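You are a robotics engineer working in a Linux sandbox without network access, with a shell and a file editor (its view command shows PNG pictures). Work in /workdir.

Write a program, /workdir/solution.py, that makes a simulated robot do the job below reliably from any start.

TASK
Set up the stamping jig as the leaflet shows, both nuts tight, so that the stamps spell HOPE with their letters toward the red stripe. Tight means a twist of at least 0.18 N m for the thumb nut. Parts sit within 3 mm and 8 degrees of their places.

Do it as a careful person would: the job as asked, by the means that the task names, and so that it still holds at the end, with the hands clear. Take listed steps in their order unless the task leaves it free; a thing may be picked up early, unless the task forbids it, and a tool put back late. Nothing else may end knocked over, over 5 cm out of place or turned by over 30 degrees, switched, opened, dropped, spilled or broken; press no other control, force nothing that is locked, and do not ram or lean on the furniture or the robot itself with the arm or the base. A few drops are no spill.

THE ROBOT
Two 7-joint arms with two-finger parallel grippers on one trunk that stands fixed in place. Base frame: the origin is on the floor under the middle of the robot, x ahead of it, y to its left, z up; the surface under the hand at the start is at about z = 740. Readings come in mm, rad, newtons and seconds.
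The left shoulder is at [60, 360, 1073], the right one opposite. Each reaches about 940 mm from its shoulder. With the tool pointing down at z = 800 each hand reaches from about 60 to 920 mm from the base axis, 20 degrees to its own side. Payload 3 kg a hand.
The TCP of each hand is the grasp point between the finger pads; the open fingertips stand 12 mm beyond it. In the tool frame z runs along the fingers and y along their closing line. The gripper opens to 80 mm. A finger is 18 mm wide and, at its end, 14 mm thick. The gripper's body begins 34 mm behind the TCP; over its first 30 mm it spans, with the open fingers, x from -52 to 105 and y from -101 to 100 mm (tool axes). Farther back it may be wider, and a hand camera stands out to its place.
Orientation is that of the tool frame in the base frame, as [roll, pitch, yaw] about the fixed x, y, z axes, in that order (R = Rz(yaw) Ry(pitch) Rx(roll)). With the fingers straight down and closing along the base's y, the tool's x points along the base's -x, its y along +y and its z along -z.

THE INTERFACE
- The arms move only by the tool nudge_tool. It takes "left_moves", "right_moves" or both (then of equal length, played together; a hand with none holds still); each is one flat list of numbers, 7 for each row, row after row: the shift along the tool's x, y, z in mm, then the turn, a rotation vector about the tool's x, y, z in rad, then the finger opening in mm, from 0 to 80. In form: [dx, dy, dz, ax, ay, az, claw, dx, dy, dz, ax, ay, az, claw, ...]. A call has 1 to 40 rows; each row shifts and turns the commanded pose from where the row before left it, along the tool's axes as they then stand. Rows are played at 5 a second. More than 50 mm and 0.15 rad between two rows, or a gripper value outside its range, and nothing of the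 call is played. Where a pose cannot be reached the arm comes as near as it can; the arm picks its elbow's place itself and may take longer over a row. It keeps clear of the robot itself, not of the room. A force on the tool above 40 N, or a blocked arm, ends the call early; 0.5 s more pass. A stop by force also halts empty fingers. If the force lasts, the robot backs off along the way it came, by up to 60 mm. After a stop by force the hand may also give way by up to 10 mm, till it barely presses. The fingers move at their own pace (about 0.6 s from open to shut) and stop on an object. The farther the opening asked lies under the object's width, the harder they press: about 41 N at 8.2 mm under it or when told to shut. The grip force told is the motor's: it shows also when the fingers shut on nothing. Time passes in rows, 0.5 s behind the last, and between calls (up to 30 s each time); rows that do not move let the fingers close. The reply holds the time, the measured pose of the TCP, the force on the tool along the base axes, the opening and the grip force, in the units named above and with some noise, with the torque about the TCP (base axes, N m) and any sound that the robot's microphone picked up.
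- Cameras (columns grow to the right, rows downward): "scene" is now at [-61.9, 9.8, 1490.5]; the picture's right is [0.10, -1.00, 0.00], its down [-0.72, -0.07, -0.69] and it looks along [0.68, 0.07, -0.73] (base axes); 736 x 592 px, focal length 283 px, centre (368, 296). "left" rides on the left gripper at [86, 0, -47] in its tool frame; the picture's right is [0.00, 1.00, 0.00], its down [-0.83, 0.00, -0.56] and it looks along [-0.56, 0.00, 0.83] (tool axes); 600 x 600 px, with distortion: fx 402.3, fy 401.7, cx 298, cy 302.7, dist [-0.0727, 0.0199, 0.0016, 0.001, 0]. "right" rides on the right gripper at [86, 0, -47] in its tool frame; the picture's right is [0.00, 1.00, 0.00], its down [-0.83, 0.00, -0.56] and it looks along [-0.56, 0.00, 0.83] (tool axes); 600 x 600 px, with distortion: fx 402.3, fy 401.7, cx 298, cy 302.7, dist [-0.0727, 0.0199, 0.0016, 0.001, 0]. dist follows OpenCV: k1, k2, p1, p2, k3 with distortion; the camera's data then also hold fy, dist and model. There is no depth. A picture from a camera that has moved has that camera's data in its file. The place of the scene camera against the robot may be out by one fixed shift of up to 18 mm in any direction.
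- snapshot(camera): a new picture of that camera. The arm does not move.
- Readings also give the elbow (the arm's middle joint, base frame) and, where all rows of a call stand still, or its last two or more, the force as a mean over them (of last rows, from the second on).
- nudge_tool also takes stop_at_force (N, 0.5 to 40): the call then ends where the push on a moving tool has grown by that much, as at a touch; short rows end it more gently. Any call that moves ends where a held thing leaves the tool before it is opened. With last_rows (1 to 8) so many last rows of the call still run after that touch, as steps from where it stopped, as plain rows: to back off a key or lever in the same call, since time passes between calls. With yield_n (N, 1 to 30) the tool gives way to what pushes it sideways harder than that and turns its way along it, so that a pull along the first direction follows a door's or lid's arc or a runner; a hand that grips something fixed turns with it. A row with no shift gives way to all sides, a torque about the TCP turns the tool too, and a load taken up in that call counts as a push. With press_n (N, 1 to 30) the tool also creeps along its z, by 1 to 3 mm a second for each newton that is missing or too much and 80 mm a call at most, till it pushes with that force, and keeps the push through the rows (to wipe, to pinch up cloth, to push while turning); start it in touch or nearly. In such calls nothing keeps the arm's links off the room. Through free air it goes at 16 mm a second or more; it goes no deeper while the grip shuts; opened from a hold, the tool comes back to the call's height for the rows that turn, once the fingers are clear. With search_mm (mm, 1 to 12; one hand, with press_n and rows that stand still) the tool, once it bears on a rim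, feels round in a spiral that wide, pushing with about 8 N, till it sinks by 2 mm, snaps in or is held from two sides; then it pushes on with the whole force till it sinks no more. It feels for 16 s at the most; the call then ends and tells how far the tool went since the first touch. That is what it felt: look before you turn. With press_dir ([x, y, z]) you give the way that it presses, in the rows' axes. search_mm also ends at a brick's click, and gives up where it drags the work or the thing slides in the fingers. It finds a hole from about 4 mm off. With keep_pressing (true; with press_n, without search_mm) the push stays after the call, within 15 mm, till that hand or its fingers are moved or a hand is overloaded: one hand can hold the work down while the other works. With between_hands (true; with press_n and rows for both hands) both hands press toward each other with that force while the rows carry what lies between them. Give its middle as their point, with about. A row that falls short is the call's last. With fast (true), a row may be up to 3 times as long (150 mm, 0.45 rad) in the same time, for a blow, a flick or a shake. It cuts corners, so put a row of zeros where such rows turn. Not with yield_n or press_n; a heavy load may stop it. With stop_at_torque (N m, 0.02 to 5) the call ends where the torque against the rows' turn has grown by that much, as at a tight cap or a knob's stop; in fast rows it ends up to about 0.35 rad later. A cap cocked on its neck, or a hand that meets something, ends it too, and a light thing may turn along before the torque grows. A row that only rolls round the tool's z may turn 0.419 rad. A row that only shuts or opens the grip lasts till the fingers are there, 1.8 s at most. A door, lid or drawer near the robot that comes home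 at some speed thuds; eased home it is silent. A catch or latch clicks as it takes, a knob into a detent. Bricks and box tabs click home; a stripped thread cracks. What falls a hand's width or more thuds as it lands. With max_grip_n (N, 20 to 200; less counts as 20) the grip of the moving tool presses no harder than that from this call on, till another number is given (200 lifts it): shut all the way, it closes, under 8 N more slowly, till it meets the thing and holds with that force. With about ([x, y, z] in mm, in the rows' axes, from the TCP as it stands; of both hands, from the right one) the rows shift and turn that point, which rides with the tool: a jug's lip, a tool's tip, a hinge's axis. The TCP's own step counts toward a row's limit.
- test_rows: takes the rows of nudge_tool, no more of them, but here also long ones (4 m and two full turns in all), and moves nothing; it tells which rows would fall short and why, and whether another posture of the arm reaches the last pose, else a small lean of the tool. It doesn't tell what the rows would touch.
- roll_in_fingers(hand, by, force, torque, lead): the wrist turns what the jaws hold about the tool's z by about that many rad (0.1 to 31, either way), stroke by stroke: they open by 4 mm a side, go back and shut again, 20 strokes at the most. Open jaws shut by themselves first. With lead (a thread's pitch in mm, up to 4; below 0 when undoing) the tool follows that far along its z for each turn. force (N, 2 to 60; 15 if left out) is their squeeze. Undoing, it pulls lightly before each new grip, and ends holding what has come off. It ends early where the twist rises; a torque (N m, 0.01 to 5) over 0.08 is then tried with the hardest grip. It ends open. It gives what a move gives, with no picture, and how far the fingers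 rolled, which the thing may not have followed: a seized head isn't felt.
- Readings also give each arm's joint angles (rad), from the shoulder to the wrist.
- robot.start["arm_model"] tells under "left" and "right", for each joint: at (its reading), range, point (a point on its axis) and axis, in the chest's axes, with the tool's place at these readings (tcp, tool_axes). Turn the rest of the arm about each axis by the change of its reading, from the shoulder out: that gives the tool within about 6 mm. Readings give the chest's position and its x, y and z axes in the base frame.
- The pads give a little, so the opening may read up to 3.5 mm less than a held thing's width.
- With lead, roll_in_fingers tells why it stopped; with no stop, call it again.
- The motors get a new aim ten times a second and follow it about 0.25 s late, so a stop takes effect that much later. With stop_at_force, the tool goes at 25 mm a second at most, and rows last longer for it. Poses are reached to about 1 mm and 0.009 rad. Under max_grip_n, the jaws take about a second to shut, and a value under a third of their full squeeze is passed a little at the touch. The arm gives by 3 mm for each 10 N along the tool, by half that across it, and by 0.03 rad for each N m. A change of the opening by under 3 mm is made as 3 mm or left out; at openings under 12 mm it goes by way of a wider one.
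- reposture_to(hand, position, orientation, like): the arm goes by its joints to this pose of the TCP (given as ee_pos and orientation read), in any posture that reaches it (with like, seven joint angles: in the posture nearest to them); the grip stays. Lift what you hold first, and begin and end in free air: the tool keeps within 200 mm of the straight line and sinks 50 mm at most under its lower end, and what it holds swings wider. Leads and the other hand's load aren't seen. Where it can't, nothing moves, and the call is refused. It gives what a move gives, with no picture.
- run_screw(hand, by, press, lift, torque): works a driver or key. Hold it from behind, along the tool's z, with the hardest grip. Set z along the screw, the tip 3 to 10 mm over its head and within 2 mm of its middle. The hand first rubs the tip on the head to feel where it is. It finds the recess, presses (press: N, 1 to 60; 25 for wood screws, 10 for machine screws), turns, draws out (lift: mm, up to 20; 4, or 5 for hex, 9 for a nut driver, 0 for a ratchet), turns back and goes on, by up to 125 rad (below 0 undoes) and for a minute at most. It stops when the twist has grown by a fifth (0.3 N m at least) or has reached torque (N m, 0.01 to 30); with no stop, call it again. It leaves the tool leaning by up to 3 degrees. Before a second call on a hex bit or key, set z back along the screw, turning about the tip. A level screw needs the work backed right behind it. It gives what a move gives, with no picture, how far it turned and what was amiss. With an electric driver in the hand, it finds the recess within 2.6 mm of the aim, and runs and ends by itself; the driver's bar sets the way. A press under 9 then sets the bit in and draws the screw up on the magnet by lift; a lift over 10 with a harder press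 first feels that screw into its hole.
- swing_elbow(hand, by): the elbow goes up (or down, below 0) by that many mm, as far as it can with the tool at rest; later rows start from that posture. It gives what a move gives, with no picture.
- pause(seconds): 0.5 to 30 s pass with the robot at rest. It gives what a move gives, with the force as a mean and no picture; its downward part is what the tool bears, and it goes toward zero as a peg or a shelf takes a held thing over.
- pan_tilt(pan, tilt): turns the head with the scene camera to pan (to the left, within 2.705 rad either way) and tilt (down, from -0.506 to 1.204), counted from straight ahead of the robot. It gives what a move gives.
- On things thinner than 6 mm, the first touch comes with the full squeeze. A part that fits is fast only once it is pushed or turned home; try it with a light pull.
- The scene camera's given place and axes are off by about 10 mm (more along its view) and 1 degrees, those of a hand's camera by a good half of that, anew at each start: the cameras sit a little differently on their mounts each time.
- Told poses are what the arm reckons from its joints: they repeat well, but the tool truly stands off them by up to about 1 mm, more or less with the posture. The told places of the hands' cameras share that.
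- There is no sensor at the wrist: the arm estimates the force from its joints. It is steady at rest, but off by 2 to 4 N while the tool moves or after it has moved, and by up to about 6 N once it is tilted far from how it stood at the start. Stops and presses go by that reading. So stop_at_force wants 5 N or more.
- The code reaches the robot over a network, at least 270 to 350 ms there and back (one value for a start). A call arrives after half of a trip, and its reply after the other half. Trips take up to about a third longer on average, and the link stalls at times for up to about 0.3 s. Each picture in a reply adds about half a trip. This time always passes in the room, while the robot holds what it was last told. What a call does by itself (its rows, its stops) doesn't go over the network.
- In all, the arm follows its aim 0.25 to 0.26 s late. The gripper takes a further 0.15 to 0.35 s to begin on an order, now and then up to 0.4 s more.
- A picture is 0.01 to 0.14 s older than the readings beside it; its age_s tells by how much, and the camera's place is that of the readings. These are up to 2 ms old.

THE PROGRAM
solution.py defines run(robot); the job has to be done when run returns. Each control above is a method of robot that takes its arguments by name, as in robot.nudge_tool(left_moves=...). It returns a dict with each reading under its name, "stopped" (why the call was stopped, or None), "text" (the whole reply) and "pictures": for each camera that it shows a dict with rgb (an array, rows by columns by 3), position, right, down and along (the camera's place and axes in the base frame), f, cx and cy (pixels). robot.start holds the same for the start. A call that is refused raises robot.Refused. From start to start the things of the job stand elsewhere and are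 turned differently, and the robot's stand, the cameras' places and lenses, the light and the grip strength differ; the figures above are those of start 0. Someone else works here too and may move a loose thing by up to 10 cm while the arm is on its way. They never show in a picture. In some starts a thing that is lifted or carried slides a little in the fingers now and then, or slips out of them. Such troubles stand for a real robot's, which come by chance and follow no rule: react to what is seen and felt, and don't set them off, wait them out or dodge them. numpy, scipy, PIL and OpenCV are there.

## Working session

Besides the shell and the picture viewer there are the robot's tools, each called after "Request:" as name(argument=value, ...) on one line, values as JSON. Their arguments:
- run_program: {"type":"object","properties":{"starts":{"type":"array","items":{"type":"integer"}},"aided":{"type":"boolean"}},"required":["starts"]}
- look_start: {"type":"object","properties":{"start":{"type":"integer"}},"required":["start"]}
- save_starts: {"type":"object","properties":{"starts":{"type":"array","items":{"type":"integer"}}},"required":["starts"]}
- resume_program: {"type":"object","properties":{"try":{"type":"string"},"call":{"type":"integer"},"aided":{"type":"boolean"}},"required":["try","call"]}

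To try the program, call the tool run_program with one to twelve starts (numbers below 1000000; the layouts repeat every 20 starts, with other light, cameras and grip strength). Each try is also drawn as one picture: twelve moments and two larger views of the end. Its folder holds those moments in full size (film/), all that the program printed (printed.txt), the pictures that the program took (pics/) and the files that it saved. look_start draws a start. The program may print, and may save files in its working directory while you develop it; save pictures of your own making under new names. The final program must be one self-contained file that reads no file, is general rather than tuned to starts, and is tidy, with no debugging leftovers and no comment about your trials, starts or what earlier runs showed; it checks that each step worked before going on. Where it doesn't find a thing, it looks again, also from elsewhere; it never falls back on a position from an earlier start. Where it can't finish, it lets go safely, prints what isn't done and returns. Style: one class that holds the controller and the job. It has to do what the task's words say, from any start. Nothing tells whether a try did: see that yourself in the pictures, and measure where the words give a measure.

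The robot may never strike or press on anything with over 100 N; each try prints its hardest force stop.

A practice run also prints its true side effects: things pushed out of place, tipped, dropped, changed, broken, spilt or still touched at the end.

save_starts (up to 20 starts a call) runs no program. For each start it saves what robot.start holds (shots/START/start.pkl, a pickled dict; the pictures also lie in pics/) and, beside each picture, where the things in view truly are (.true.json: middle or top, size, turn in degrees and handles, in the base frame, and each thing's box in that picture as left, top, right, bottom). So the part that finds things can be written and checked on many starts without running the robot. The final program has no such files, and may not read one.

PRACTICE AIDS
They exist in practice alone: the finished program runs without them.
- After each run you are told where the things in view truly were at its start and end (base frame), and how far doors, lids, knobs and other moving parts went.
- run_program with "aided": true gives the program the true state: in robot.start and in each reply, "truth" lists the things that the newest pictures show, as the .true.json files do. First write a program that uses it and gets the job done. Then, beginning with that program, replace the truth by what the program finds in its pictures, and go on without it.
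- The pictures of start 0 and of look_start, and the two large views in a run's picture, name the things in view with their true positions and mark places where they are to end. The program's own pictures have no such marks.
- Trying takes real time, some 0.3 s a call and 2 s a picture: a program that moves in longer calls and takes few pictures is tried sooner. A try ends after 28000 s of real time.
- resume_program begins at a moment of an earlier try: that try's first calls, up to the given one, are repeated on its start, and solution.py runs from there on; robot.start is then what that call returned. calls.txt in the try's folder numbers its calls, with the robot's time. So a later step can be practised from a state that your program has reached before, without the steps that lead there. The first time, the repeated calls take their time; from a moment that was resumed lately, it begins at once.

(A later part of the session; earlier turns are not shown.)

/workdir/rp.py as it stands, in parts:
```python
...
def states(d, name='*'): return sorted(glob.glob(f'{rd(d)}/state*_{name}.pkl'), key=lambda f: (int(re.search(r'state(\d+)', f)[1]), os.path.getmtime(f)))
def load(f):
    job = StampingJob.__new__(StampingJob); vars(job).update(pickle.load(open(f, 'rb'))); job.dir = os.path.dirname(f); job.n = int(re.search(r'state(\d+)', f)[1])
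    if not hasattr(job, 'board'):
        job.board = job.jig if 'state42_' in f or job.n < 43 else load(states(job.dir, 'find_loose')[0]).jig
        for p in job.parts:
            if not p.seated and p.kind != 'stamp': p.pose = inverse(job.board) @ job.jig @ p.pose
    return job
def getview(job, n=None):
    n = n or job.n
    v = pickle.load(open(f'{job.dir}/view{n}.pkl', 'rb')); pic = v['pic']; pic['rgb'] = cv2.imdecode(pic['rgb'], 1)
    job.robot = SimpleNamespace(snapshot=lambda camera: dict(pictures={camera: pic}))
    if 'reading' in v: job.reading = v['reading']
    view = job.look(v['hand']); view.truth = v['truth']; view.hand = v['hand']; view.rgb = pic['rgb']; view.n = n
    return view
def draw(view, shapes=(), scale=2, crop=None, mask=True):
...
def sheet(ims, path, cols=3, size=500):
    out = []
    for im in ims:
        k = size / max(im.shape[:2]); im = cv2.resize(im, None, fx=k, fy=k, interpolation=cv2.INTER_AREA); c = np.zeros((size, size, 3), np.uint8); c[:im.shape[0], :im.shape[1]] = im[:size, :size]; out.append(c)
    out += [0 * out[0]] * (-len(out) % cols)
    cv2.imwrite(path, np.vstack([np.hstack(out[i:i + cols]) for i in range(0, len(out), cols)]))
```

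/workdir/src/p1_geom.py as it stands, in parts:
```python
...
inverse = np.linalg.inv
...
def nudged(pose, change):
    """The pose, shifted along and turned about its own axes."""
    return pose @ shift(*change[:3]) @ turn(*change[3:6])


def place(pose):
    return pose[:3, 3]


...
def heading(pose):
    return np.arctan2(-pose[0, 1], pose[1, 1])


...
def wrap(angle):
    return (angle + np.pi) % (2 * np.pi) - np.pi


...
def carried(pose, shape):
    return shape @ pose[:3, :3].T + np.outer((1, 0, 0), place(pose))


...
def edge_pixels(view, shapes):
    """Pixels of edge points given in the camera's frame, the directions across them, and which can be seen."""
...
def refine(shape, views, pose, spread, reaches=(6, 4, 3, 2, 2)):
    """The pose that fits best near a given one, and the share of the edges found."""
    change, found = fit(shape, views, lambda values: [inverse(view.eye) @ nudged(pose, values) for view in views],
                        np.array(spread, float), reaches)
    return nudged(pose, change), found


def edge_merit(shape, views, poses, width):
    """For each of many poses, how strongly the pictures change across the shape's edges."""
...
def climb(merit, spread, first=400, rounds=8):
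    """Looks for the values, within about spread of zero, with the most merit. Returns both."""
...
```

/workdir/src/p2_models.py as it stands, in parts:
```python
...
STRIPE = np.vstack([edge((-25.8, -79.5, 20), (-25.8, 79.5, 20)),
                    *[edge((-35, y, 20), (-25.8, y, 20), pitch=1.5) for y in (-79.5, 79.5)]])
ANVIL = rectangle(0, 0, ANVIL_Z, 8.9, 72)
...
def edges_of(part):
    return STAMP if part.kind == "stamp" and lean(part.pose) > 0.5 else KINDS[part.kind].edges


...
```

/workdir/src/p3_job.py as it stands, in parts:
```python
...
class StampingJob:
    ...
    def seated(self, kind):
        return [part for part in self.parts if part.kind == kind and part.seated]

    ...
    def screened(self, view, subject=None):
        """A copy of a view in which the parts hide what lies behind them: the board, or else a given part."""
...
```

```bash
cd /workdir && cat src/dev.py src/final.py build.sh; cat rp.py; cat t22.py; cat t23.py; cat mock.py; cat sm.py; cat lg.sh; cat exp.py
```

```text
# ================================================================ development wrapper
import pickle, time, traceback, os
np.set_printoptions(suppress=True, precision=2, linewidth=200)
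LOG = open("log.txt", "w", buffering=1)
def log(*a): print(*a, file=LOG)
def brief(x):
    if isinstance(x, np.ndarray) and x.shape == (4, 4): return f"<{place(x).round(1)} yaw{np.degrees(heading(x)):.1f} lean{np.degrees(lean(x)):.1f}>"
    if hasattr(x, "kind"): return f"{x.kind}{x.letter or ''}{brief(x.pose)}"
    if hasattr(x, "merit"): return f"plan[{x.hand[0]} {brief(x.grasp)} o{x.opening:.0f} m{x.merit:.1f}]"
    if isinstance(x, SimpleNamespace): return f"view{getattr(x, 'n', '')}"
    if isinstance(x, (list, tuple)): return "(" + ",".join(brief(v) for v in x[:8]) + ")"
    if isinstance(x, (float, np.floating)): return f"{x:.2f}"
    if isinstance(x, np.ndarray) and x.size > 8: return "arr"
    if isinstance(x, dict) or callable(x): return "."
    return str(x).replace("\n", "")
class Tap:
    def __init__(s, robot, n=0):
        s.r = robot; s.n = n; s.start = robot.start; s.Refused = robot.Refused; s.t = 0; s.truth = []; s.hook = None
    def __getattr__(s, name):
        def call(**kw):
            if s.hook: s.hook(name, kw)
            out = getattr(s.r, name)(**kw); s.n += 1; s.t = out.get("time_s", s.t)
            if name == "snapshot": s.pic = out["pictures"]; s.truth = out.get("truth", [])
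            else:
                h = kw.get("hand") or ("left" if "left_moves" in kw else "right")
                ex = {k: v for k, v in out.items() if not k.startswith(("left_", "right_", "chest", "head", "left j", "right j", "stopped in")) and k not in ("stopped", "text", "time_s", "truth", "pictures")}
                o = {k: v for k, v in kw.items() if "moves" not in k}
                log(f"        #{s.n} t{s.t} {name[:5]} {h[0]} rows{len(kw.get(h + '_moves', [])) // 7} {o or ''} p{out[h + '_ee_pos']} F{out[h + '_force']} T{out[h + '_wrist_torque']} w{out[h + '_width']}/{out[h + '_finger_force']} q7 {out[h + '_joint angles'][6]}", (out["stopped"] or "")[:70], ex or "", "OUTOFREACH" * ("out of reach" in out["text"]))
            return out
        return call
DEPTH = [0]
def traced(name, fn):
    def wrapper(self, *a, **k):
        ind = " " * DEPTH[0]; log(f"{ind}> {name}{brief(a) if name != 'attempt' else ''} #{self.robot.n}"); DEPTH[0] += 1; t0 = time.process_time()
        if name in SAVE: pickle.dump({k: v for k, v in vars(self).items() if k != "robot"}, open(f"state{self.robot.n}_{name}.pkl", "wb"))
        try: out = fn(self, *a, **k)
        except RuntimeError as e: log(f"{ind}! {name}: {e}"); raise
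        finally: DEPTH[0] -= 1
        extra = ""
        if name == "check_grip": extra = f"grip {place(self.held.grip)} pitch {np.degrees(np.arctan2(self.held.grip[0, 2], -self.held.grip[2, 2])):.1f} roll {np.degrees(self.held.grip[1, 2]):.1f} found {self.held.found:.2f} at {brief(inverse(self.jig) @ a[0].tool @ self.held.grip)} " + truth_of(self, self.held.kind, a[0].tool @ self.held.grip)
        if name in ("measure", "tighten"): extra = f"{a[0].found:.2f} " + brief(a[0]) + truth_of(self, a[0].kind, self.pose_of(a[0]))
        if name in ("follow_jig", "calibrate", "find_board"): extra = brief(self.jig) + f" found {FOUND[0]:.2f}"
        if name in ("find_loose", "read_stamps", "find_stamp"): extra = " ".join(brief(p) + f"{p.found:.2f}" for p in self.parts if not p.seated and (p.kind == "stamp") == (name != "find_loose"))
        log(f"{ind}< {name} {brief(out) if out is not None else ''} {extra} cpu{time.process_time() - t0:.1f}")
        return out
    return wrapper
def truth_of(self, kind, pose):
    mid = apply(pose, (0, 0, KINDS[kind].box[2][0] / 2)); ts = [t for t in self.robot.truth if kind in t["name"].split()]
    if not ts: return ""
    t = min(ts, key=lambda t: length(mid - t["centre"]))
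    return f" ERR{(mid - t['centre']).round(1)} tilt{t['tilt']} yaw{t['yaw']}"
SAVE = ("attempt", "insert", "pick", "tighten", "check_grip", "measure", "follow_jig", "find_loose")
TRACE = SAVE + ("lower_to", "settle", "find_board", "calibrate", "need", "read_stamps", "find_label", "find_stamp", "confirm", "choose_grasp", "release", "put_back", "move", "move_aside", "prepare", "mount_bar", "mount_nut", "mount_stamp", "inspect")
for _n in TRACE: setattr(StampingJob, _n, traced(_n, getattr(StampingJob, _n)))
FOUND = [0]
_fit, _letters = fit, read_letters
def fit(*a):
    out = _fit(*a); FOUND[0] = out[1]; return out
def read_letters(view, stamps, word):
    stamps = list(stamps); out = _letters(view, stamps, word); log("letters", out, np.array([max(letter_match(view, st, l) for l in word) for st in stamps])); return out
_look = StampingJob.look
def look(self, hand):
    view = _look(self, hand); view.n = self.robot.n
    pic = dict(self.robot.pic[hand]); pic["rgb"] = cv2.imencode(".png", pic["rgb"])[1]
    pickle.dump(dict(pic=pic, hand=hand, truth=self.robot.truth, reading={k: v for k, v in self.reading.items() if k != "pictures"}), open(f"view{view.n}.pkl", "wb"))
    return view
StampingJob.look = look
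RESUME = None
FAULTS = None
def run(robot):
    try:
        if RESUME is None:
            job = StampingJob(Tap(robot))
            if FAULTS: exec(FAULTS, {**globals(), "job": job, "robot": robot})
            job.run()
        else:
            job = StampingJob.__new__(StampingJob); vars(job).update(pickle.load(open(RESUME[0], "rb")))
            job.robot = Tap(robot, int(RESUME[0].split("state")[1].split("_")[0]))
            exec(RESUME[1], {**globals(), "job": job, "robot": robot})
    except Exception as e:
        log(traceback.format_exc()); print("EXC", repr(e))


def run(robot):
    StampingJob(robot).run()
cd /workdir/src; cat p1_geom.py p2_models.py p3_job.py ${1:-dev.py} > ../solution.py; python -m py_compile ../solution.py
import pickle, glob, os, re, sys
exec(compile(''.join(open(f'/workdir/src/{n}.py').read() for n in ('p1_geom', 'p2_models', 'p3_job')), 'job', 'exec'))
np.set_printoptions(suppress=True, precision=2, linewidth=200)
def log(*a): pass
def rd(d): return glob.glob(f'/workdir/runs/{d}')[0] if '/' not in d else d
def states(d, name='*'): return sorted(glob.glob(f'{rd(d)}/state*_{name}.pkl'), key=lambda f: (int(re.search(r'state(\d+)', f)[1]), os.path.getmtime(f)))
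def load(f):
    job = StampingJob.__new__(StampingJob); vars(job).update(pickle.load(open(f, 'rb'))); job.dir = os.path.dirname(f); job.n = int(re.search(r'state(\d+)', f)[1])
    if not hasattr(job, 'board'):
        job.board = job.jig if 'state42_' in f or job.n < 43 else load(states(job.dir, 'find_loose')[0]).jig
        for p in job.parts:
            if not p.seated and p.kind != 'stamp': p.pose = inverse(job.board) @ job.jig @ p.pose
    return job
def getview(job, n=None):
    n = n or job.n
    v = pickle.load(open(f'{job.dir}/view{n}.pkl', 'rb')); pic = v['pic']; pic['rgb'] = cv2.imdecode(pic['rgb'], 1)
    job.robot = SimpleNamespace(snapshot=lambda camera: dict(pictures={camera: pic}))
    if 'reading' in v: job.reading = v['reading']
    view = job.look(v['hand']); view.truth = v['truth']; view.hand = v['hand']; view.rgb = pic['rgb']; view.n = n
    return view
def draw(view, shapes=(), scale=2, crop=None, mask=True):
    im = cv2.resize(view.rgb[..., ::-1], None, fx=scale, fy=scale, interpolation=cv2.INTER_CUBIC)
    if mask:
        cs, _ = cv2.findContours(cv2.resize(view.open, None, fx=scale, fy=scale, interpolation=cv2.INTER_NEAREST), cv2.RETR_LIST, cv2.CHAIN_APPROX_SIMPLE); cv2.drawContours(im, cs, -1, (255, 0, 255), 1)
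    allp = []
    for (shape, pose), col in zip(shapes, [(0, 255, 0), (0, 0, 255), (255, 255, 0), (0, 255, 255)] * 9):
        px, ac, seen = edge_pixels(view, carried(inverse(view.eye) @ pose, shape))
        for p in px[seen]: cv2.circle(im, tuple(((p + .5) * scale - .5).round().astype(int)), 1, col, -1); allp.append(p)
    if crop and allp:
        lo = np.maximum(np.min(allp, 0) - crop, 0) * scale; hi = (np.max(allp, 0) + crop) * scale; im = im[int(lo[1]):int(hi[1]), int(lo[0]):int(hi[0])]
    return im
def sheet(ims, path, cols=3, size=500):
    out = []
    for im in ims:
        k = size / max(im.shape[:2]); im = cv2.resize(im, None, fx=k, fy=k, interpolation=cv2.INTER_AREA); c = np.zeros((size, size, 3), np.uint8); c[:im.shape[0], :im.shape[1]] = im[:size, :size]; out.append(c)
    out += [0 * out[0]] * (-len(out) % cols)
    cv2.imwrite(path, np.vstack([np.hstack(out[i:i + cols]) for i in range(0, len(out), cols)]))
from rp import *
import rp, collections
from multiprocessing import Pool
F=[0]; _fit=fit
def fit2(*a): o=_fit(*a); F[0]=o[1]; return o
rp.fit=fit2
def work(d):
    cv2.setNumThreads(1); R=[]; J=None
    for f in states(d,'follow_jig')[:70]:
        job=load(f); v=getview(job)
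        if J is not None: job.jig=J
        try: job.follow_jig(v)
        except RuntimeError: R.append((d[-2:],job.n,'FAIL',F[0])); continue
        J=job.jig; t=[t for t in v.truth if t['name']==('stamp guide' if job.seated('guide') else 'stamping jig')]
        if t: R.append((d[-2:],job.n,'ok',F[0],*(place(J)[:2]-t[0]['centre'][:2]),np.degrees(wrap(2*(heading(J)-np.radians(t[0]['yaw']+90)))/2)))
    return R
if __name__=='__main__':
    R=sum(Pool(2).map(work,sorted(glob.glob('/workdir/runs/022*'))),[])
    A=np.array([r[3:] for r in R if r[2]=='ok']); print(len(A),A.mean(0),A.std(0),A.min(0),A.max(0))
    for r in R:
        if r[2]!='ok' or r[3]<.7 or max(map(abs,r[4:]))>1.6: print(r[:3],np.round(r[3:],2))
from rp import *
for d in sorted(glob.glob('/workdir/runs/022*')):
    L=open(d+'/log.txt').read(); m=re.findall(r'> inspect\(\) #(\d+)',L)
    if not m: continue
    f=[f for f in states(d,'follow_jig') if int(re.search(r'state(\d+)',f)[1])>int(m[-1])][0]; job=load(f); v=getview(job); job.follow_jig(v)
    a=[letter_match(v,job.jig@s,l) for s,l in zip(SOCKET_SEATS,WORD)]
    for st in job.seated('stamp'): st.p0=st.pose; job.measure(st,v)
    print(d[-2:],np.array(a),[ (place(s.pose)-place(s.p0))[:2].round(1).tolist() for s in job.seated('stamp')],np.array([s.found for s in job.seated('stamp')]),np.array([letter_match(v,job.pose_of(s),s.letter) for s in job.seated('stamp')]))
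job=load([f for f in states('022_start38','measure') if 'state303' in f][0])
for ns in ((301,303),(319,321)):
    st=[p for p in job.parts if p.letter=='E'][0]; st.pose=RACK_SEATS[1]; vs=[getview(job,n) for n in ns]; ok=[job.measure(st,v) for v in vs]
    print(ok,place(st.pose),np.degrees(heading(label_turn([job.screened(v,st) for v in vs],job.pose_of(st),job.colours['E']))))
"""Kinematic stand-in for the robot with perfect perception: checks the planning only."""
import sys, os, pickle, json, glob, numpy as np
os.makedirs('/tmp/mock', exist_ok=True); os.chdir('/tmp/mock')
src = ''.join(open(f'/workdir/src/{n}.py').read() for n in ('p1_geom', 'p2_models', 'p3_job'))
exec(compile(src, 'job', 'exec'))
open('/tmp/mock/job', 'w').write(src)
np.set_printoptions(suppress=True, precision=1, linewidth=200)
LAY = pickle.load(open('/workdir/layouts.pkl', 'rb'))
class Mock:
    class Refused(Exception): pass
    def __init__(s, n):
        s.start = pickle.load(open(f'/workdir/shots/{n}/start.pkl', 'rb')); s.t = 0; s.n = 0
        s.pose = {h: shift(*s.start[h + '_ee_pos']) @ turn(*Rotation.from_euler('xyz', s.start[h + '_orientation']).as_rotvec()) for h in SIDE}
        s.w = dict(left=80., right=80.); s.q7 = {h: s.start[h + '_joint angles'][6] for h in SIDE}; s.job = None; s.worst = 99; s.threaded = False
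    def read(s, **k):
        out = dict(stopped=None, text='', time_s=s.t, **k)
        for h in SIDE:
            out[h + '_ee_pos'] = place(s.pose[h]).tolist(); out[h + '_orientation'] = Rotation.from_matrix(s.pose[h][:3, :3]).as_euler('xyz').tolist()
            out[h + '_width'] = s.w[h]; out[h + '_joint angles'] = [0] * 6 + [s.q7[h]]
        return out
    def low(s, h):
        job = s.job; z0 = job.jig[2, 3]
        def floor(p): q = apply(inverse(job.jig), p); return z0 + np.where((abs(q[:, 0] - 30) < 110) & (abs(q[:, 1]) < 280), 0, TABLE_Z)
        pts = np.vstack([apply(p, WIRE * hf) for p, hf in fingers(s.w[h], s.pose[h]) + ([solid(s.pose[h] @ job.held.grip, KINDS[job.held.kind].box)] if job.held else [])])
        return (pts[:, 2] - floor(pts)).min()
    def nudge_tool(s, left_moves=None, right_moves=None, **o):
        h = 'left' if left_moves else 'right'; rows = np.reshape(left_moves or right_moves, (-1, 7)); assert 1 <= len(rows) <= 40
        stopped = None; s.t += .9; s.n += 1
        if 'press_n' in o: s.threaded = True
        elif s.threaded: s.threaded = False; out = s.read(); out['stopped'] = 'force'; return out
        for r in rows:
            assert length(r[:3]) <= 50 and (length(r[3:6]) <= 0.15 or (length(r[3:5]) == 0 and abs(r[5]) <= .419)) and 0 <= r[6] <= 80, r
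            z = s.pose[h][2, 3]; s.pose[h] = nudged(s.pose[h], r); s.t += .2
            q = SIDE[h] * (heading(s.pose[h]) - s.job.azimuth(h, s.pose[h])) + .15; s.q7[h] += wrap(q - s.q7[h])
            assert -3.65 < s.q7[h] < 2.08, ('q7', h, s.q7[h])
            s.worst = min(s.worst, s.job.spare_reach(h, s.pose[h]))
            s.w[h] = r[6] if r[6] > 0 else s.width
            if 'stop_at_force' in o and s.pose[h][2, 3] < z:
                job = s.job; d = s.low(h)
                if job.held and getattr(job, 'target', None) is not None: d = min(d, (s.pose[h] @ job.held.grip)[2, 3] - (job.jig @ job.target)[2, 3])
                if d < 0: s.pose[h] = shift(z=-d) @ s.pose[h]; stopped = 'force'; break
        out = s.read(); out['stopped'] = stopped
        return out
    def roll_in_fingers(s, by, **k):
        s.t += 80; out = s.read(); s.rolled = getattr(s, 'rolled', 0) + 1
        out['fingers rolled'] = 18 if by > 5 else .3
        if s.rolled % 3 != 1: out['stopped'] = 'the twist at the wrist rose to the torque asked for'
        return out
    def pause(s, **k): return s.read()
def make(n, lay=None):
    lay = lay or LAY[n]; robot = Mock(n); robot.truth = []
    class J(StampingJob):
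        def look(s, hand): robot.t += .4; return SimpleNamespace(tool=s.tool[hand])
        def find_board(s): s.jig = s.board = lay['jig']
        def screened(s, view, subject=None): return view
        def follow_jig(s, view): pass
        def measure(s, part, view): return True
        def check_grip(s, view): pass
        def find_loose(s, views):
            if not getattr(s, 'once', 0): s.parts += [new_part(k, levelled(k, p.copy()), 1) for k, p in lay['parts']]; s.once = 1
            s.parts += s.laid; s.laid = []
        def find_stamp(s, letter): s.find_loose([])
        def insert(s, seat, *a):
            s.target = seat
            try: return StampingJob.insert(s, seat, *a)
            finally: s.target = None
        def move_aside(s, part, *a):
            if not StampingJob.move_aside(s, part, *a): return False
            P = part.pose; k = 1 if part.kind == 'stamp' else 2; a = np.degrees(np.arccos(P[2, k])); mid = apply(P, np.mean(KINDS[part.kind].box, 1))
            s.said.append(f'aside{mid[:2].round()}{a:.0f}'); ax = np.cross(P[:3, k], (0, 0, 1)); ax /= length(ax) + 1e-9
            goal = 0 if a < 70 else 90 if a < 114 else 180
            P = turn(*ax * np.radians(a - goal)) @ shift(*-mid) @ P; P = shift(*mid[:2], 13 if goal == 90 else 6 if k == 1 else -KINDS[part.kind].box[2][0] / 2) @ P
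            part.pose = levelled(part.kind, P); s.laid.append(part); return True
        def pick(s, part, plan):
            robot.width = 2 * KINDS[part.kind].box[0][1]; tool = s.pose_of(part) @ plan.grasp
            s.said.append(f"{part.kind[0]}{part.letter or ''}{plan.hand[0]}" + (f"(yaw{np.degrees(heading(tool)):.0f},lean{np.degrees(lean(tool)):.0f},o{plan.opening:.0f},m{plan.merit:.1f})" if lean(tool) > .02 or part.kind == 'nut' or plan.merit < 11 else ''))
            return StampingJob.pick(s, part, plan)
        def attempt(s, step):
            try: step()
            except RuntimeError as e:
                import traceback
                s.said.append('!!' + str(e) + ' ' + '>'.join(f.name for f in traceback.extract_tb(e.__traceback__)[1:])); s.fails = getattr(s, 'fails', 0) + 1
                if s.fails > 1: raise
                return False
            return True
    g = globals()
    g['guess_painted'] = lambda *a: lay['jig']; g['hand_eye'] = lambda *a: (np.eye(4), lay['jig'], 1); g['guess_leaflet'] = lambda *a: lay['leaflet']
    g['read_letters'] = lambda view, stamps, word: 'OEHP' if abs((inverse(lay['jig']) @ list(stamps)[0])[0, 3]) > 30 else 'HOPE'
    g['head_colour'] = lambda *a: 0; g['refine'] = lambda shape, views, pose, *a: (pose, 1); g['label_turn'] = lambda *a: turn(z=getattr(job, 'spin', 0))
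    g['print'] = lambda *a: job.said.append(' '.join(map(str, a)))
    job = J(robot); robot.job = job; job.said = []; job.laid = []
    return job, robot
def one(n):
    import time; cv2.setNumThreads(1)
    job, robot = make(n); t0 = time.time()
    try: job.run()
    except RuntimeError as e: pass
    sys.stdout.write(f'{n} t{robot.t:.0f} calls{robot.n} spare{robot.worst:.0f} cpu{time.time() - t0:.0f} ' + ' '.join(job.said) + '\n'); sys.stdout.flush()
if __name__ == '__main__':
    from multiprocessing import Pool
    Pool(2).map(one, list(map(int, sys.argv[1:])) if sys.argv[1:] else sorted(LAY), 1)
import sys,glob,re
for d in sorted(glob.glob(f'/workdir/runs/{sys.argv[1]}*'),key=lambda d:int(d.split('start')[1])):
    L=open(d+'/log.txt').read().split('\n'); ev=[]; n=0; lows=None; last=None
    for i,l in enumerate(L):
        s=l.strip(); m=re.match(r'#(\d+) ',s)
        if m: n=int(m[1])
        if s.startswith('> pick('): m=re.match(r'> pick\((\w+)<.*plan\[(\w)',s); ev.append('|'+m[1][:1]+m[1][5:6]*m[1].startswith('stamp')+m[2])
        if s.startswith('> insert'): lows=0
        if s.startswith('> lower_to') and lows is not None: lows+=1
        if s.startswith(('< insert','! insert')):
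            if lows>1: ev.append(f'PROBE{lows}#{n}')
            lows=None
        if s.startswith('> move_aside'): ev.append('aside')
        if s.startswith('! '):
            t=s.split(': ',1)[1]
            if (t,n)!=last: ev.append(f'!!#{n} '+t.replace('the ','').replace(' out of fingers',''))
            last=(t,n)
        if ' roll_' in s:
            r=re.search(r"rolled': ([\d.]+)",s); ev.append(f"r{float(r[1]):.0f}"+('T' if 'rose to' in s else 'S'+re.search(r'about ([\d.]+)',s)[1] if 'about' in s else ''))
        if s.startswith('Traceback'): ev.append('TRACE')
        if 'OUTOFREACH' in s: ev.append(f'OOR#{n}')
        if s.startswith('letters'): ev.append(s.split()[1]+str(min(map(float,re.findall(r'\d\.\d*',s)))))
    T='\n'.join(L); jf=[float(x) for x in re.findall(r'< follow_jig.*found (\S+)',T)]; gf=[float(x) for x in re.findall(r'< check_grip.*?found (\S+)',T)]
    print(d.split('/')[-1][4:],' '.join(ev)[:520],f'jig{min(jf or [1]):.2f} grip{min(gf or [1]):.2f}')
# compact log: lg.sh run from-call to-call
awk -v a=$2 -v b=$3 '{ if (match($0,/^ *#[0-9]+/)) { s=$1; n=substr(s,2)+0 } else if (match($0,/#[0-9]+$/)) n=substr($0,RSTART+1)+0; if (n>=a && n<=b) print }' /workdir/runs/$1/log.txt | grep -v "^ *> \(check_grip\|follow_jig\|settle\|lower_to\|measure\|attempt\|release\|need\|choose_grasp\|move(\|confirm\)" | sed 's/  */ /g; s/ nudge//; s/ rows/ r/; s/cpu[0-9.]*//; s/{.stopped in row.*//; s/, /,/g; s/: the force on the tool changed by as.*/ TOUCH/; s/stopped in row/row/; s/ (\(left\|right\) hand)//; s/{.stop_at_force.: 6}/saf/; s/ lean0.0//g; s/ yaw-\?0.0>/>/g; s/ T\[[^]]*\]//; s/ t[0-9.]* / /; s/ q7 [-0-9.]*//' | grep -v "^ \?< \(settle\|release\|pick\|insert\|attempt\|need\|move\|confirm\|mount_[a-z]*\) *\(True\|False\)\? *$" | if [ -z "$CALLS" ]; then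 grep -v "^ #"; else cat; fi | cut -c1-${W:-200}
import sys,re
state,code=sys.argv[1],open(sys.argv[2]).read()
s=''.join(open(f'src/{n}.py').read() for n in ('p1_geom','p2_models','p3_job','dev'))
s=s.replace('RESUME = None',f'RESUME = ({"/workdir/runs/"+state!r}, {code!r})')
open('solution.py','w').write(s)
```

```bash
cd /workdir && export OMP_NUM_THREADS=1 OPENBLAS_NUM_THREADS=1 && time python t22.py; diff <(grep -A14 "def follow_jig" keep/src022/p3_job.py) <(grep -A14 "def follow_jig" src/p3_job.py)
```

```text
395 [ 0.92 -0.14 -0.02 -0.06] [0.1  0.52 0.82 0.31] [ 0.51 -2.04 -4.01 -1.3 ] [1.   1.49 2.06 1.22]
('20', 118, 'FAIL') [0.]
('24', 67, 'ok') [ 0.59  0.82  0.09 -0.13]
('24', 91, 'ok') [ 0.58  0.46 -1.36 -0.14]
('24', 271, 'ok') [ 0.91 -0.62 -3.32  0.31]
('24', 275, 'ok') [0.65 0.23 0.06 0.39]
('29', 60, 'ok') [ 0.69  0.28 -0.59 -0.11]
('29', 71, 'ok') [ 0.6  -0.92 -0.91 -0.58]
('29', 145, 'ok') [ 0.6  -0.8  -0.5   0.01]
('30', 123, 'ok') [ 0.78 -2.04 -0.17 -0.8 ]
('30', 180, 'ok') [ 0.88 -0.8   2.06 -0.47]
('30', 422, 'ok') [ 0.6  -1.16 -0.23 -0.1 ]
('30', 443, 'ok') [ 0.63 -1.23 -0.72 -0.04]
('30', 447, 'ok') [ 0.77 -0.47 -2.08  0.89]
('31', 66, 'ok') [ 0.53  1.02 -0.47 -0.23]
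('31', 103, 'FAIL') [0.2]
('31', 117, 'ok') [ 0.79  0.34 -1.62 -0.22]
('31', 194, 'ok') [ 0.6  -0.56 -1.18 -1.3 ]
('31', 211, 'ok') [ 0.79  0.37 -2.54  0.23]
('31', 215, 'FAIL') [0.37]
('31', 220, 'ok') [ 0.6  -0.78 -3.97  0.69]
('31', 226, 'ok') [ 0.89  0.26 -3.31 -0.76]
('32', 67, 'ok') [0.51 0.75 0.91 0.14]
('32', 80, 'ok') [0.56 0.85 0.86 0.42]
('32', 91, 'ok') [ 0.59  0.1  -1.68 -0.05]
('32', 165, 'ok') [ 0.67 -0.58 -0.35 -0.2 ]
('32', 184, 'FAIL') [0.36]
('32', 189, 'FAIL') [0.31]
('32', 196, 'ok') [ 0.83  0.11 -4.01  0.62]
('32', 203, 'ok') [ 0.82  0.29 -1.79 -0.19]
('32', 300, 'ok') [ 1.   -0.56 -1.64 -0.3 ]
('33', 122, 'ok') [0.98 0.07 1.86 0.03]
('33', 134, 'ok') [ 0.91 -0.21  1.79 -0.35]
('35', 61, 'ok') [ 0.62  0.36 -0.6  -0.09]
('35', 101, 'ok') [ 0.88 -0.79  1.99  0.01]
('38', 69, 'ok') [0.63 0.84 0.79 0.12]
('38', 81, 'ok') [0.57 1.49 1.38 1.22]
2c2
<         """Measures the jig anew, since the board that carries it lies loose."""
---
>         """Measures the jig anew, since it stands loose on the board."""
4c4
<         marks = np.vstack([LABEL, STRIPE, ANVIL if top is None else carried(top.pose, edges_of(top))])
---
>         marks = np.vstack([STRIPE, ANVIL if top is None else carried(top.pose, edges_of(top))])
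8c8
<             jig = guess_jig(view, self.jig, (110, 110, 0.3), 2000)
---
>             jig = guess_painted(view, JIG_PAINT, self.jig, (110, 110, 0.3), 2000)
real	0m13.102s
user	0m24.280s
sys	0m0.534s
```

```bash
cd /workdir && export OMP_NUM_THREADS=1 OPENBLAS_NUM_THREADS=1 && cat > t24.py <<'E'
from rp import *
ims=[]
for d,n in [(20,118),(31,103),(31,215),(32,184),(32,189),(24,271)]:
    f=f'/workdir/runs/022_start{d}/state{n}_follow_jig.pkl'; job=load(f); v=getview(job)
    top = (job.seated("guide") or job.seated("plate") or [None])[0]
    marks = np.vstack([STRIPE, ANVIL if top is None else carried(top.pose, edges_of(top))])
    v2=job.screened(v,top)
    ims.append(draw(v2,[(marks,job.jig)]))
sheet(ims,'v/a.png',3,600)
E
python t24.py
```

```text
(no output)
```

View /workdir/v/a.png

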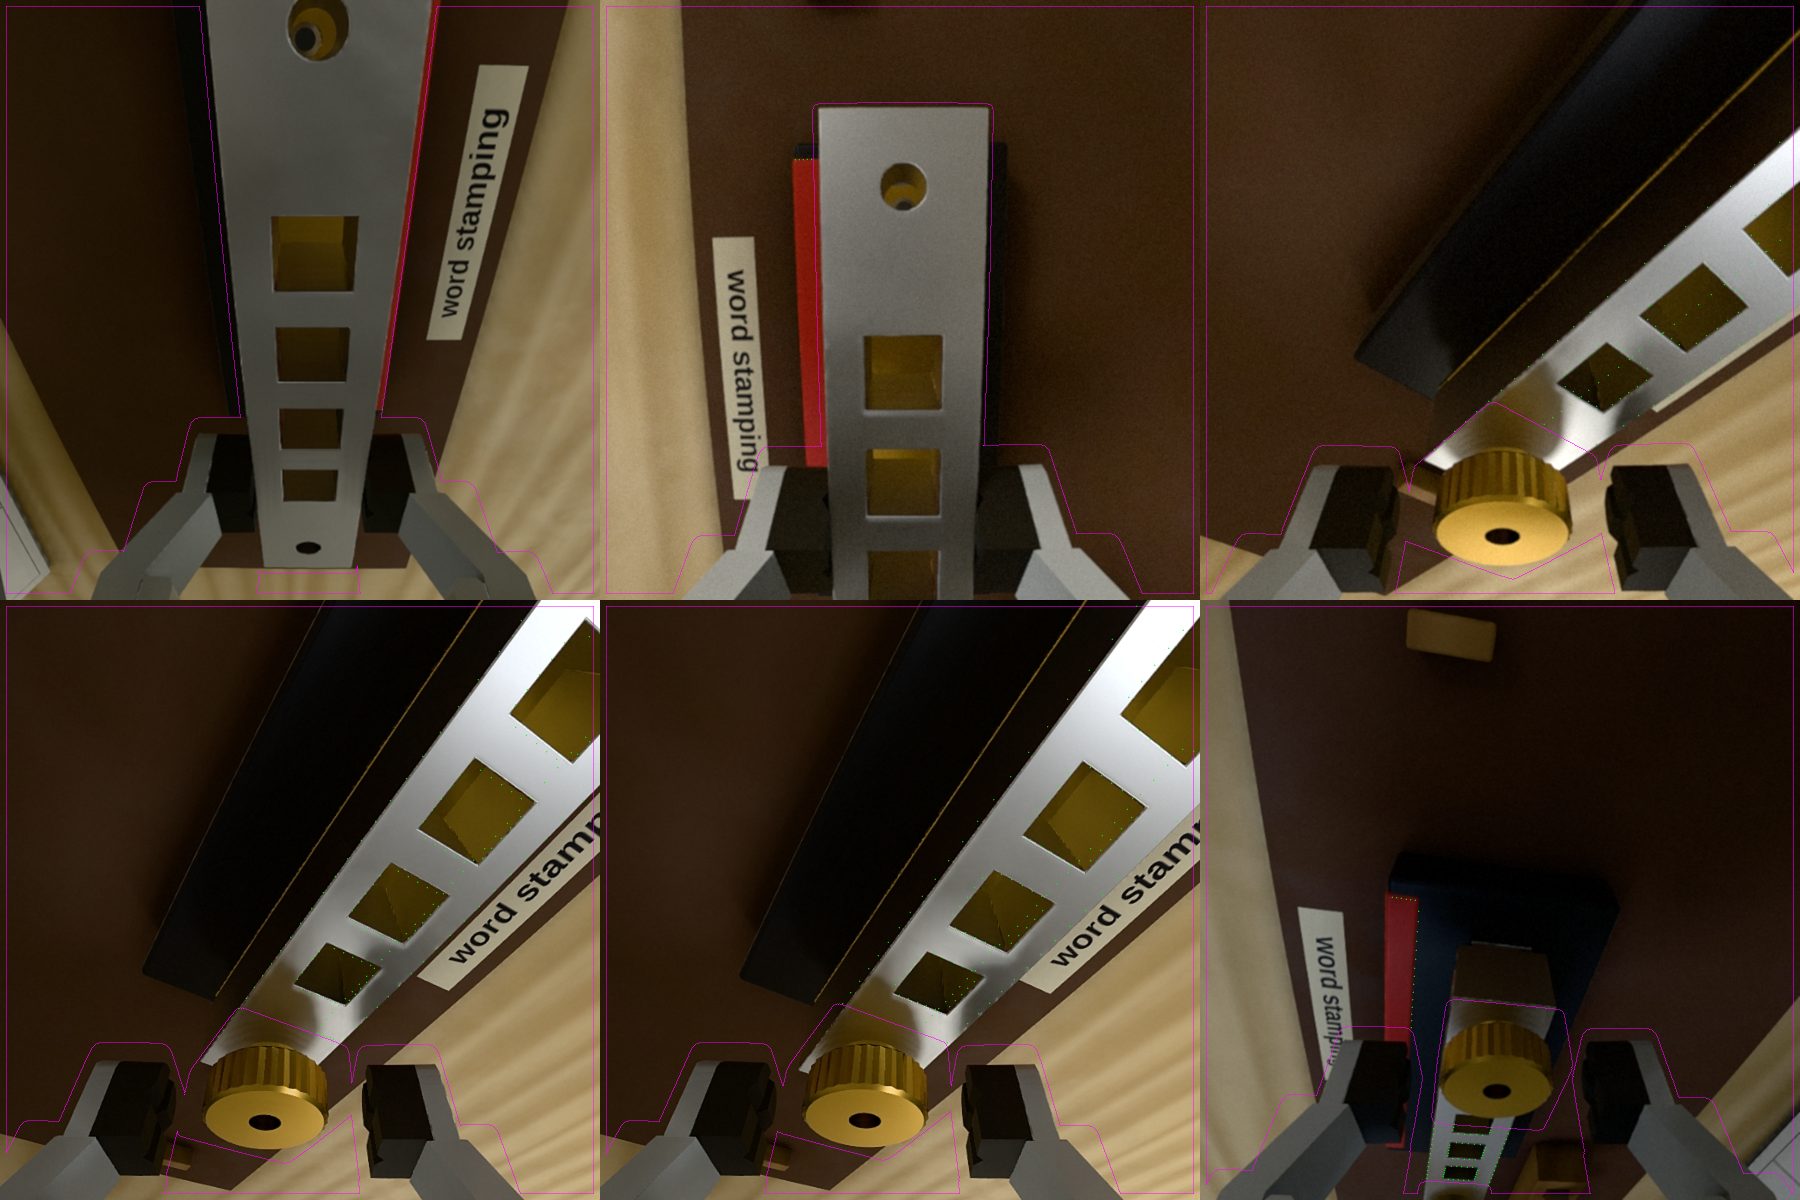

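```bash
cd /workdir && export OMP_NUM_THREADS=1 OPENBLAS_NUM_THREADS=1 && python sm.py 022 | cut -c1-330; cat > t25.py <<'E'
from rp import *
import rp
from multiprocessing import Pool
VARS={'base':(2,2,1e-3,1e-5,1e-5,.02),'z.3':(2,2,.3,1e-5,1e-5,.02),'z.3t':(2,2,.3,.002,.002,.02),'z.1t':(1,1,.1,.001,.001,.01),'z1':(2,2,1,.004,.004,.02)}
def work(d):
    cv2.setNumThreads(1); R=[]; J={}
    for f in states(d,'follow_jig')[:70]:
        job=load(f); v=getview(job)
        top = (job.seated("guide") or job.seated("plate") or [None])[0]
        marks = np.vstack([STRIPE, ANVIL if top is None else carried(top.pose, edges_of(top))])
        t=[t for t in v.truth if t['name']==('stamp guide' if job.seated('guide') else 'stamping jig')]
        if not t: continue
        j0=job.jig
        view=job.screened(v,top); share=edge_pixels(view,carried(inverse(view.eye)@j0,marks))[2].mean()
        st,_=climb(lambda T: edge_merit(marks,[view],[nudged(j0,(x,y,0,0,0,a)) for x,y,a in T],3),(5,5,.04),200,4)
        j1=nudged(j0,(*st[:2],0,0,0,st[2]))
        row=[]
        for k,sp in VARS.items():
            j,fo=refine(marks,[view],j1,sp,(6,4,3,2,2))
            row.append((fo,*(place(j)[:2]-t[0]['centre'][:2]),np.degrees(wrap(2*(heading(j)-np.radians(t[0]['yaw']+90)))/2),j[2,3]-j0[2,3]))
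        R.append((d[-2:],job.n,share,np.array(row),job.held and job.held.kind,top and top.kind,t[0]['centre']))
    return R
if __name__=='__main__':
    R=sum(Pool(2).map(work,sorted(glob.glob('/workdir/runs/022*'))),[]); pickle.dump(R,open('/tmp/t25.pkl','wb'))
    A=np.array([r[3] for r in R if r[2]>.12])
    for i,k in enumerate(VARS): print(k,len(A),A[:,i].mean(0),A[:,i].std(0),A[:,i].min(0),A[:,i].max(0))
    for r in R:
        if r[3][0,0]<.6 or abs(r[3][0,1:3]).max()>1.7 or r[2]<.12: print(r[0],r[1],round(r[2],2),r[4],r[5],r[3][0],r[3][2],r[6])
E
time python t25.py
```

```text
start20 (('O',0.9037782 |pl aside !!#66 guide cannot be reached |gr !!#92 guide slipped |gr |nr r19 r17T r0T |nr r18 r17T r0T |sHr |sOr |sPr |sEr (('H',0.90654504 jig0.55 grip0.64
start24 (('O',0.9004028 |pl |gl aside |nr |nr r19 r17T r0T aside |nr |nr !!#224 nut slipped |nr r19 r16T r4 |sHr !!#289 stamp slipped |sHr |sOr |sPr |sEr !!#394 stamp has not stayed in its seat (('H',0.9054991 jig0.59 grip0.74
start28 (('O',0.89462173 |pl |gl |nr PROBE3#136 r19 r16T r0T aside !!#157 nut cannot be reached aside !!#172 nut cannot be reached aside !!#186 nut cannot be reached aside !!#200 nut cannot be reached aside !!#214 nut cannot be reached aside !!#228 nut cannot be reached aside !!#242 nut cannot be reached aside !!#256 nut cannot 
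start29 (('O',0.8936243 |pl |gl |nr !!#88 nut is not where it was aside |nr !!#96 nut is not seen well in fingers !!#102 nut was put back |nl r18 r17T r0T !!#207 no nut is in sight !!#259 no nut is in sight !!#311 no nut is in sight !!#363 no nut is in sight !!#415 no nut is in sight !!#467 no nut is in sight !!#519 no nut is in
start30 (('O',0.89554584 |pl !!#50 plate slipped |pl !!#72 plate slipped |pl |gl |nr r19 r17T r4 aside |nr !!#197 nut slipped aside |nr |nr !!#230 nut is not where it was aside |nr !!#248 nut is not where it was aside |nr !!#274 nut slipped |nr !!#393 nut slipped PROBE9#393 |nl r18 r17T r4 |sHr |sOr |sPr |sEr (('H',0.87701297 ji
start31 (('O',0.8921524 |pl |gl !!#74 guide slipped |gl |nr r18 r17T r0T aside |nr |nl r18 r17T r4 |sHr |sOr |sPr |sEr (('H',0.91078997 jig0.57 grip0.56
start32 (('O',0.8994372 |pl |gl |nr r19 r16T r4 aside |nr |nl r18 r18 r1T r4 |sHr |sOr |sPr |sEr (('H',0.6838328 jig0.56 grip0.48
start33 (('O',0.90767044 |pl |gl |nr r19 r16T r1T |nr r18 r17T r4 |sHr |sOr |sPr |sEr (('H',0.90035486 jig0.67 grip0.65
start35 (('O',0.89669585 |pl |gl |nr r19 r17 r16 r1T r4 aside |nr |nr r18 r18 r11T r4 |sHr |sOr !!#238 stamp slipped |sOr !!#262 stamp slipped aside !!#274 stamp cannot be reached aside !!#286 stamp cannot be reached aside !!#298 stamp cannot be reached aside !!#310 stamp cannot be reached aside !!#322 stamp cannot be reached as
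start36 (('O',0.89244235 |pl |gl aside |nl |nr r19 r18 r9 r0T r4 aside |nr |nr r18 r17T r4 |sHr |sOr |sPr |sEr (('H',0.90208435 jig0.63 grip0.71
start38 (('O',0.90667796 |pl |gl |nr r19 r16T r4 aside |nr !!#144 nut slipped aside |nr |nr r18 r16T r4 |sHr |sOr |sPr |sEr !!#292 stamp slipped |sEr !!#310 stamp slipped |sEr !!#341 stamp has not stayed in its seat (('H',0.69795007 jig0.55 grip0.71
start39 (('O',0.8854675 |pl |gl |nr PROBE2#108 r19 r19 r16 r16 r4 aside |nr !!#145 nut is not where it was aside |nr |nr r19 r19 r11 r14 r4 |sHr |sOr |sPr |sEr (('H',0.9042973 jig0.76 grip0.68
base 393 [ 0.93 -0.2  -0.09 -0.07 -0.  ] [0.08 0.52 0.84 0.3  0.  ] [ 0.54 -1.9  -3.33 -0.91 -0.  ] [1.   1.73 3.71 1.08 0.  ]
z.3 393 [ 0.94 -0.18 -0.03 -0.07 -0.05] [0.07 0.52 0.76 0.29 0.25] [ 0.6  -1.91 -2.53 -0.88 -1.26] [1.   1.73 3.71 1.08 0.81]
z.3t 393 [ 0.95 -0.18 -0.04 -0.07 -0.05] [0.07 0.53 0.77 0.29 0.24] [ 0.62 -1.9  -2.53 -0.86 -1.3 ] [1.   1.71 3.71 1.07 0.79]
z.1t 393 [ 0.94 -0.2  -0.08 -0.07 -0.  ] [0.08 0.52 0.82 0.3  0.05] [ 0.55 -1.93 -2.64 -0.8  -0.23] [1.   1.55 3.71 0.91 0.22]
z1 393 [ 0.97 -0.16  0.02 -0.07 -0.18] [0.06 0.6  0.78 0.28 0.56] [ 0.63 -1.95 -1.89 -0.83 -1.85] [1.   1.64 3.71 1.02 1.65]
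20 118 0.01 guide plate [ 0.86 -8.74  1.37  0.16 -0.  ] [ 0.86 -8.74  1.37  0.16  0.01] [637.0, 50.0, 777.0]
24 140 0.48 None guide [ 0.92 -0.77 -2.33  0.31 -0.  ] [ 1.   -0.86 -0.53  0.24 -0.67] [636.0, 50.0, 788.0]
24 146 0.79 None guide [ 0.95 -0.37 -1.87  0.31 -0.  ] [ 0.95 -0.41 -1.35  0.3  -0.42] [636.0, 50.0, 788.0]
28 158 0.78 None guide [ 0.96  0.45 -1.75  0.42 -0.  ] [ 0.97  0.49 -0.69  0.3  -0.7 ] [739.0, 50.0, 788.0]
29 71 0.09 guide plate [ 0.6  -0.9  -0.91 -0.6   0.  ] [ 0.6  -0.89 -0.91 -0.6   0.01] [687.0, 0.0, 777.0]
30 123 0.19 guide plate [ 0.78 -1.9  -0.06 -0.77 -0.  ] [ 0.78 -1.9  -0.06 -0.77 -0.02] [687.0, 50.0, 777.0]
31 54 0.11 plate None [ 0.76  0.81 -0.28  0.26  0.  ] [ 0.76  0.82 -0.28  0.27  0.02] [737.0, 100.0, 777.0]
31 103 0.03 guide plate [ 0.16 -3.4  -0.82 -0.82  0.  ] [ 0.16 -3.4  -0.82 -0.84 -0.  ] [737.0, 100.0, 777.0]
31 220 0.23 None guide [ 0.54  0.18  0.4   0.77 -0.  ] [0.76 0.58 0.57 0.67 0.6 ] [736.0, 99.0, 788.0]
32 80 0.32 guide plate [ 0.72  1.73  1.67  1.08 -0.  ] [ 0.72  1.71  1.67  1.07 -0.01] [687.0, 100.0, 777.0]
32 105 0.5 nut guide [ 0.9  -0.18 -2.26  0.06 -0.  ] [ 0.92 -0.21 -1.86  0.02 -0.41] [687.0, 101.0, 788.0]
32 119 0.78 None guide [ 0.94 -0.43 -2.77  0.11 -0.  ] [ 0.98 -0.45 -2.1   0.07 -0.59] [687.0, 101.0, 788.0]
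32 125 0.56 None guide [ 0.58  0.08  0.36  0.06 -0.  ] [ 0.97  0.01 -0.52  0.01 -1.3 ] [687.0, 101.0, 788.0]
32 130 0.56 None guide [ 0.9  -0.73 -3.33 -0.35 -0.  ] [ 1.   -0.8  -1.58 -0.37 -0.69] [687.0, 100.0, 788.0]
32 136 0.79 None guide [ 0.96 -0.8  -2.02 -0.48 -0.  ] [ 0.99 -0.83 -1.4  -0.49 -0.47] [687.0, 100.0, 788.0]
32 239 0.58 stamp guide [ 0.92 -0.14 -1.86 -0.29 -0.  ] [ 0.96 -0.18 -1.52 -0.31 -0.57] [686.0, 101.0, 788.0]
32 264 0.49 stamp guide [ 0.95  0.   -1.8  -0.3  -0.  ] [ 0.95 -0.05 -1.67 -0.29 -0.41] [686.0, 101.0, 788.0]
32 286 0.34 stamp guide [ 1.   -0.2  -1.91 -0.34 -0.  ] [ 1.   -0.22 -1.89 -0.34 -0.08] [686.0, 101.0, 788.0]
32 300 0.23 None guide [ 0.89 -1.48 -2.56 -0.3  -0.  ] [ 0.89 -1.46 -2.53 -0.3  -0.05] [686.0, 101.0, 788.0]
33 53 0.28 plate None [ 1.   -0.28  3.71 -0.07  0.  ] [ 1.   -0.28  3.71 -0.07  0.  ] [687.0, 50.0, 777.0]
33 75 0.11 guide plate [ 0.5  -3.    2.71 -2.58  0.  ] [ 0.49 -2.98  2.72 -2.57  0.05] [687.0, 50.0, 777.0]
33 122 0.78 None guide [0.97 0.09 2.05 0.04 0.  ] [0.98 0.02 1.44 0.06 0.49] [687.0, 50.0, 788.0]
33 134 0.52 None guide [ 0.91 -0.24  2.08 -0.4   0.  ] [ 0.89 -0.12  0.89 -0.02  0.52] [687.0, 50.0, 788.0]
38 69 0.96 None plate [0.64 0.78 1.87 0.25 0.  ] [0.68 0.73 1.99 0.21 0.48] [737.0, -50.0, 777.0]
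38 81 0.11 guide plate [0.61 2.09 1.55 1.55 0.  ] [0.61 2.11 1.56 1.55 0.04] [737.0, -50.0, 777.0]
39 74 0.11 guide plate [ 0.72 -0.3   0.08  0.38 -0.  ] [ 0.72 -0.3   0.08  0.38 -0.02] [587.0, 0.0, 777.0]
real	1m26.953s
user	2m45.477s
sys	0m0.814s
```

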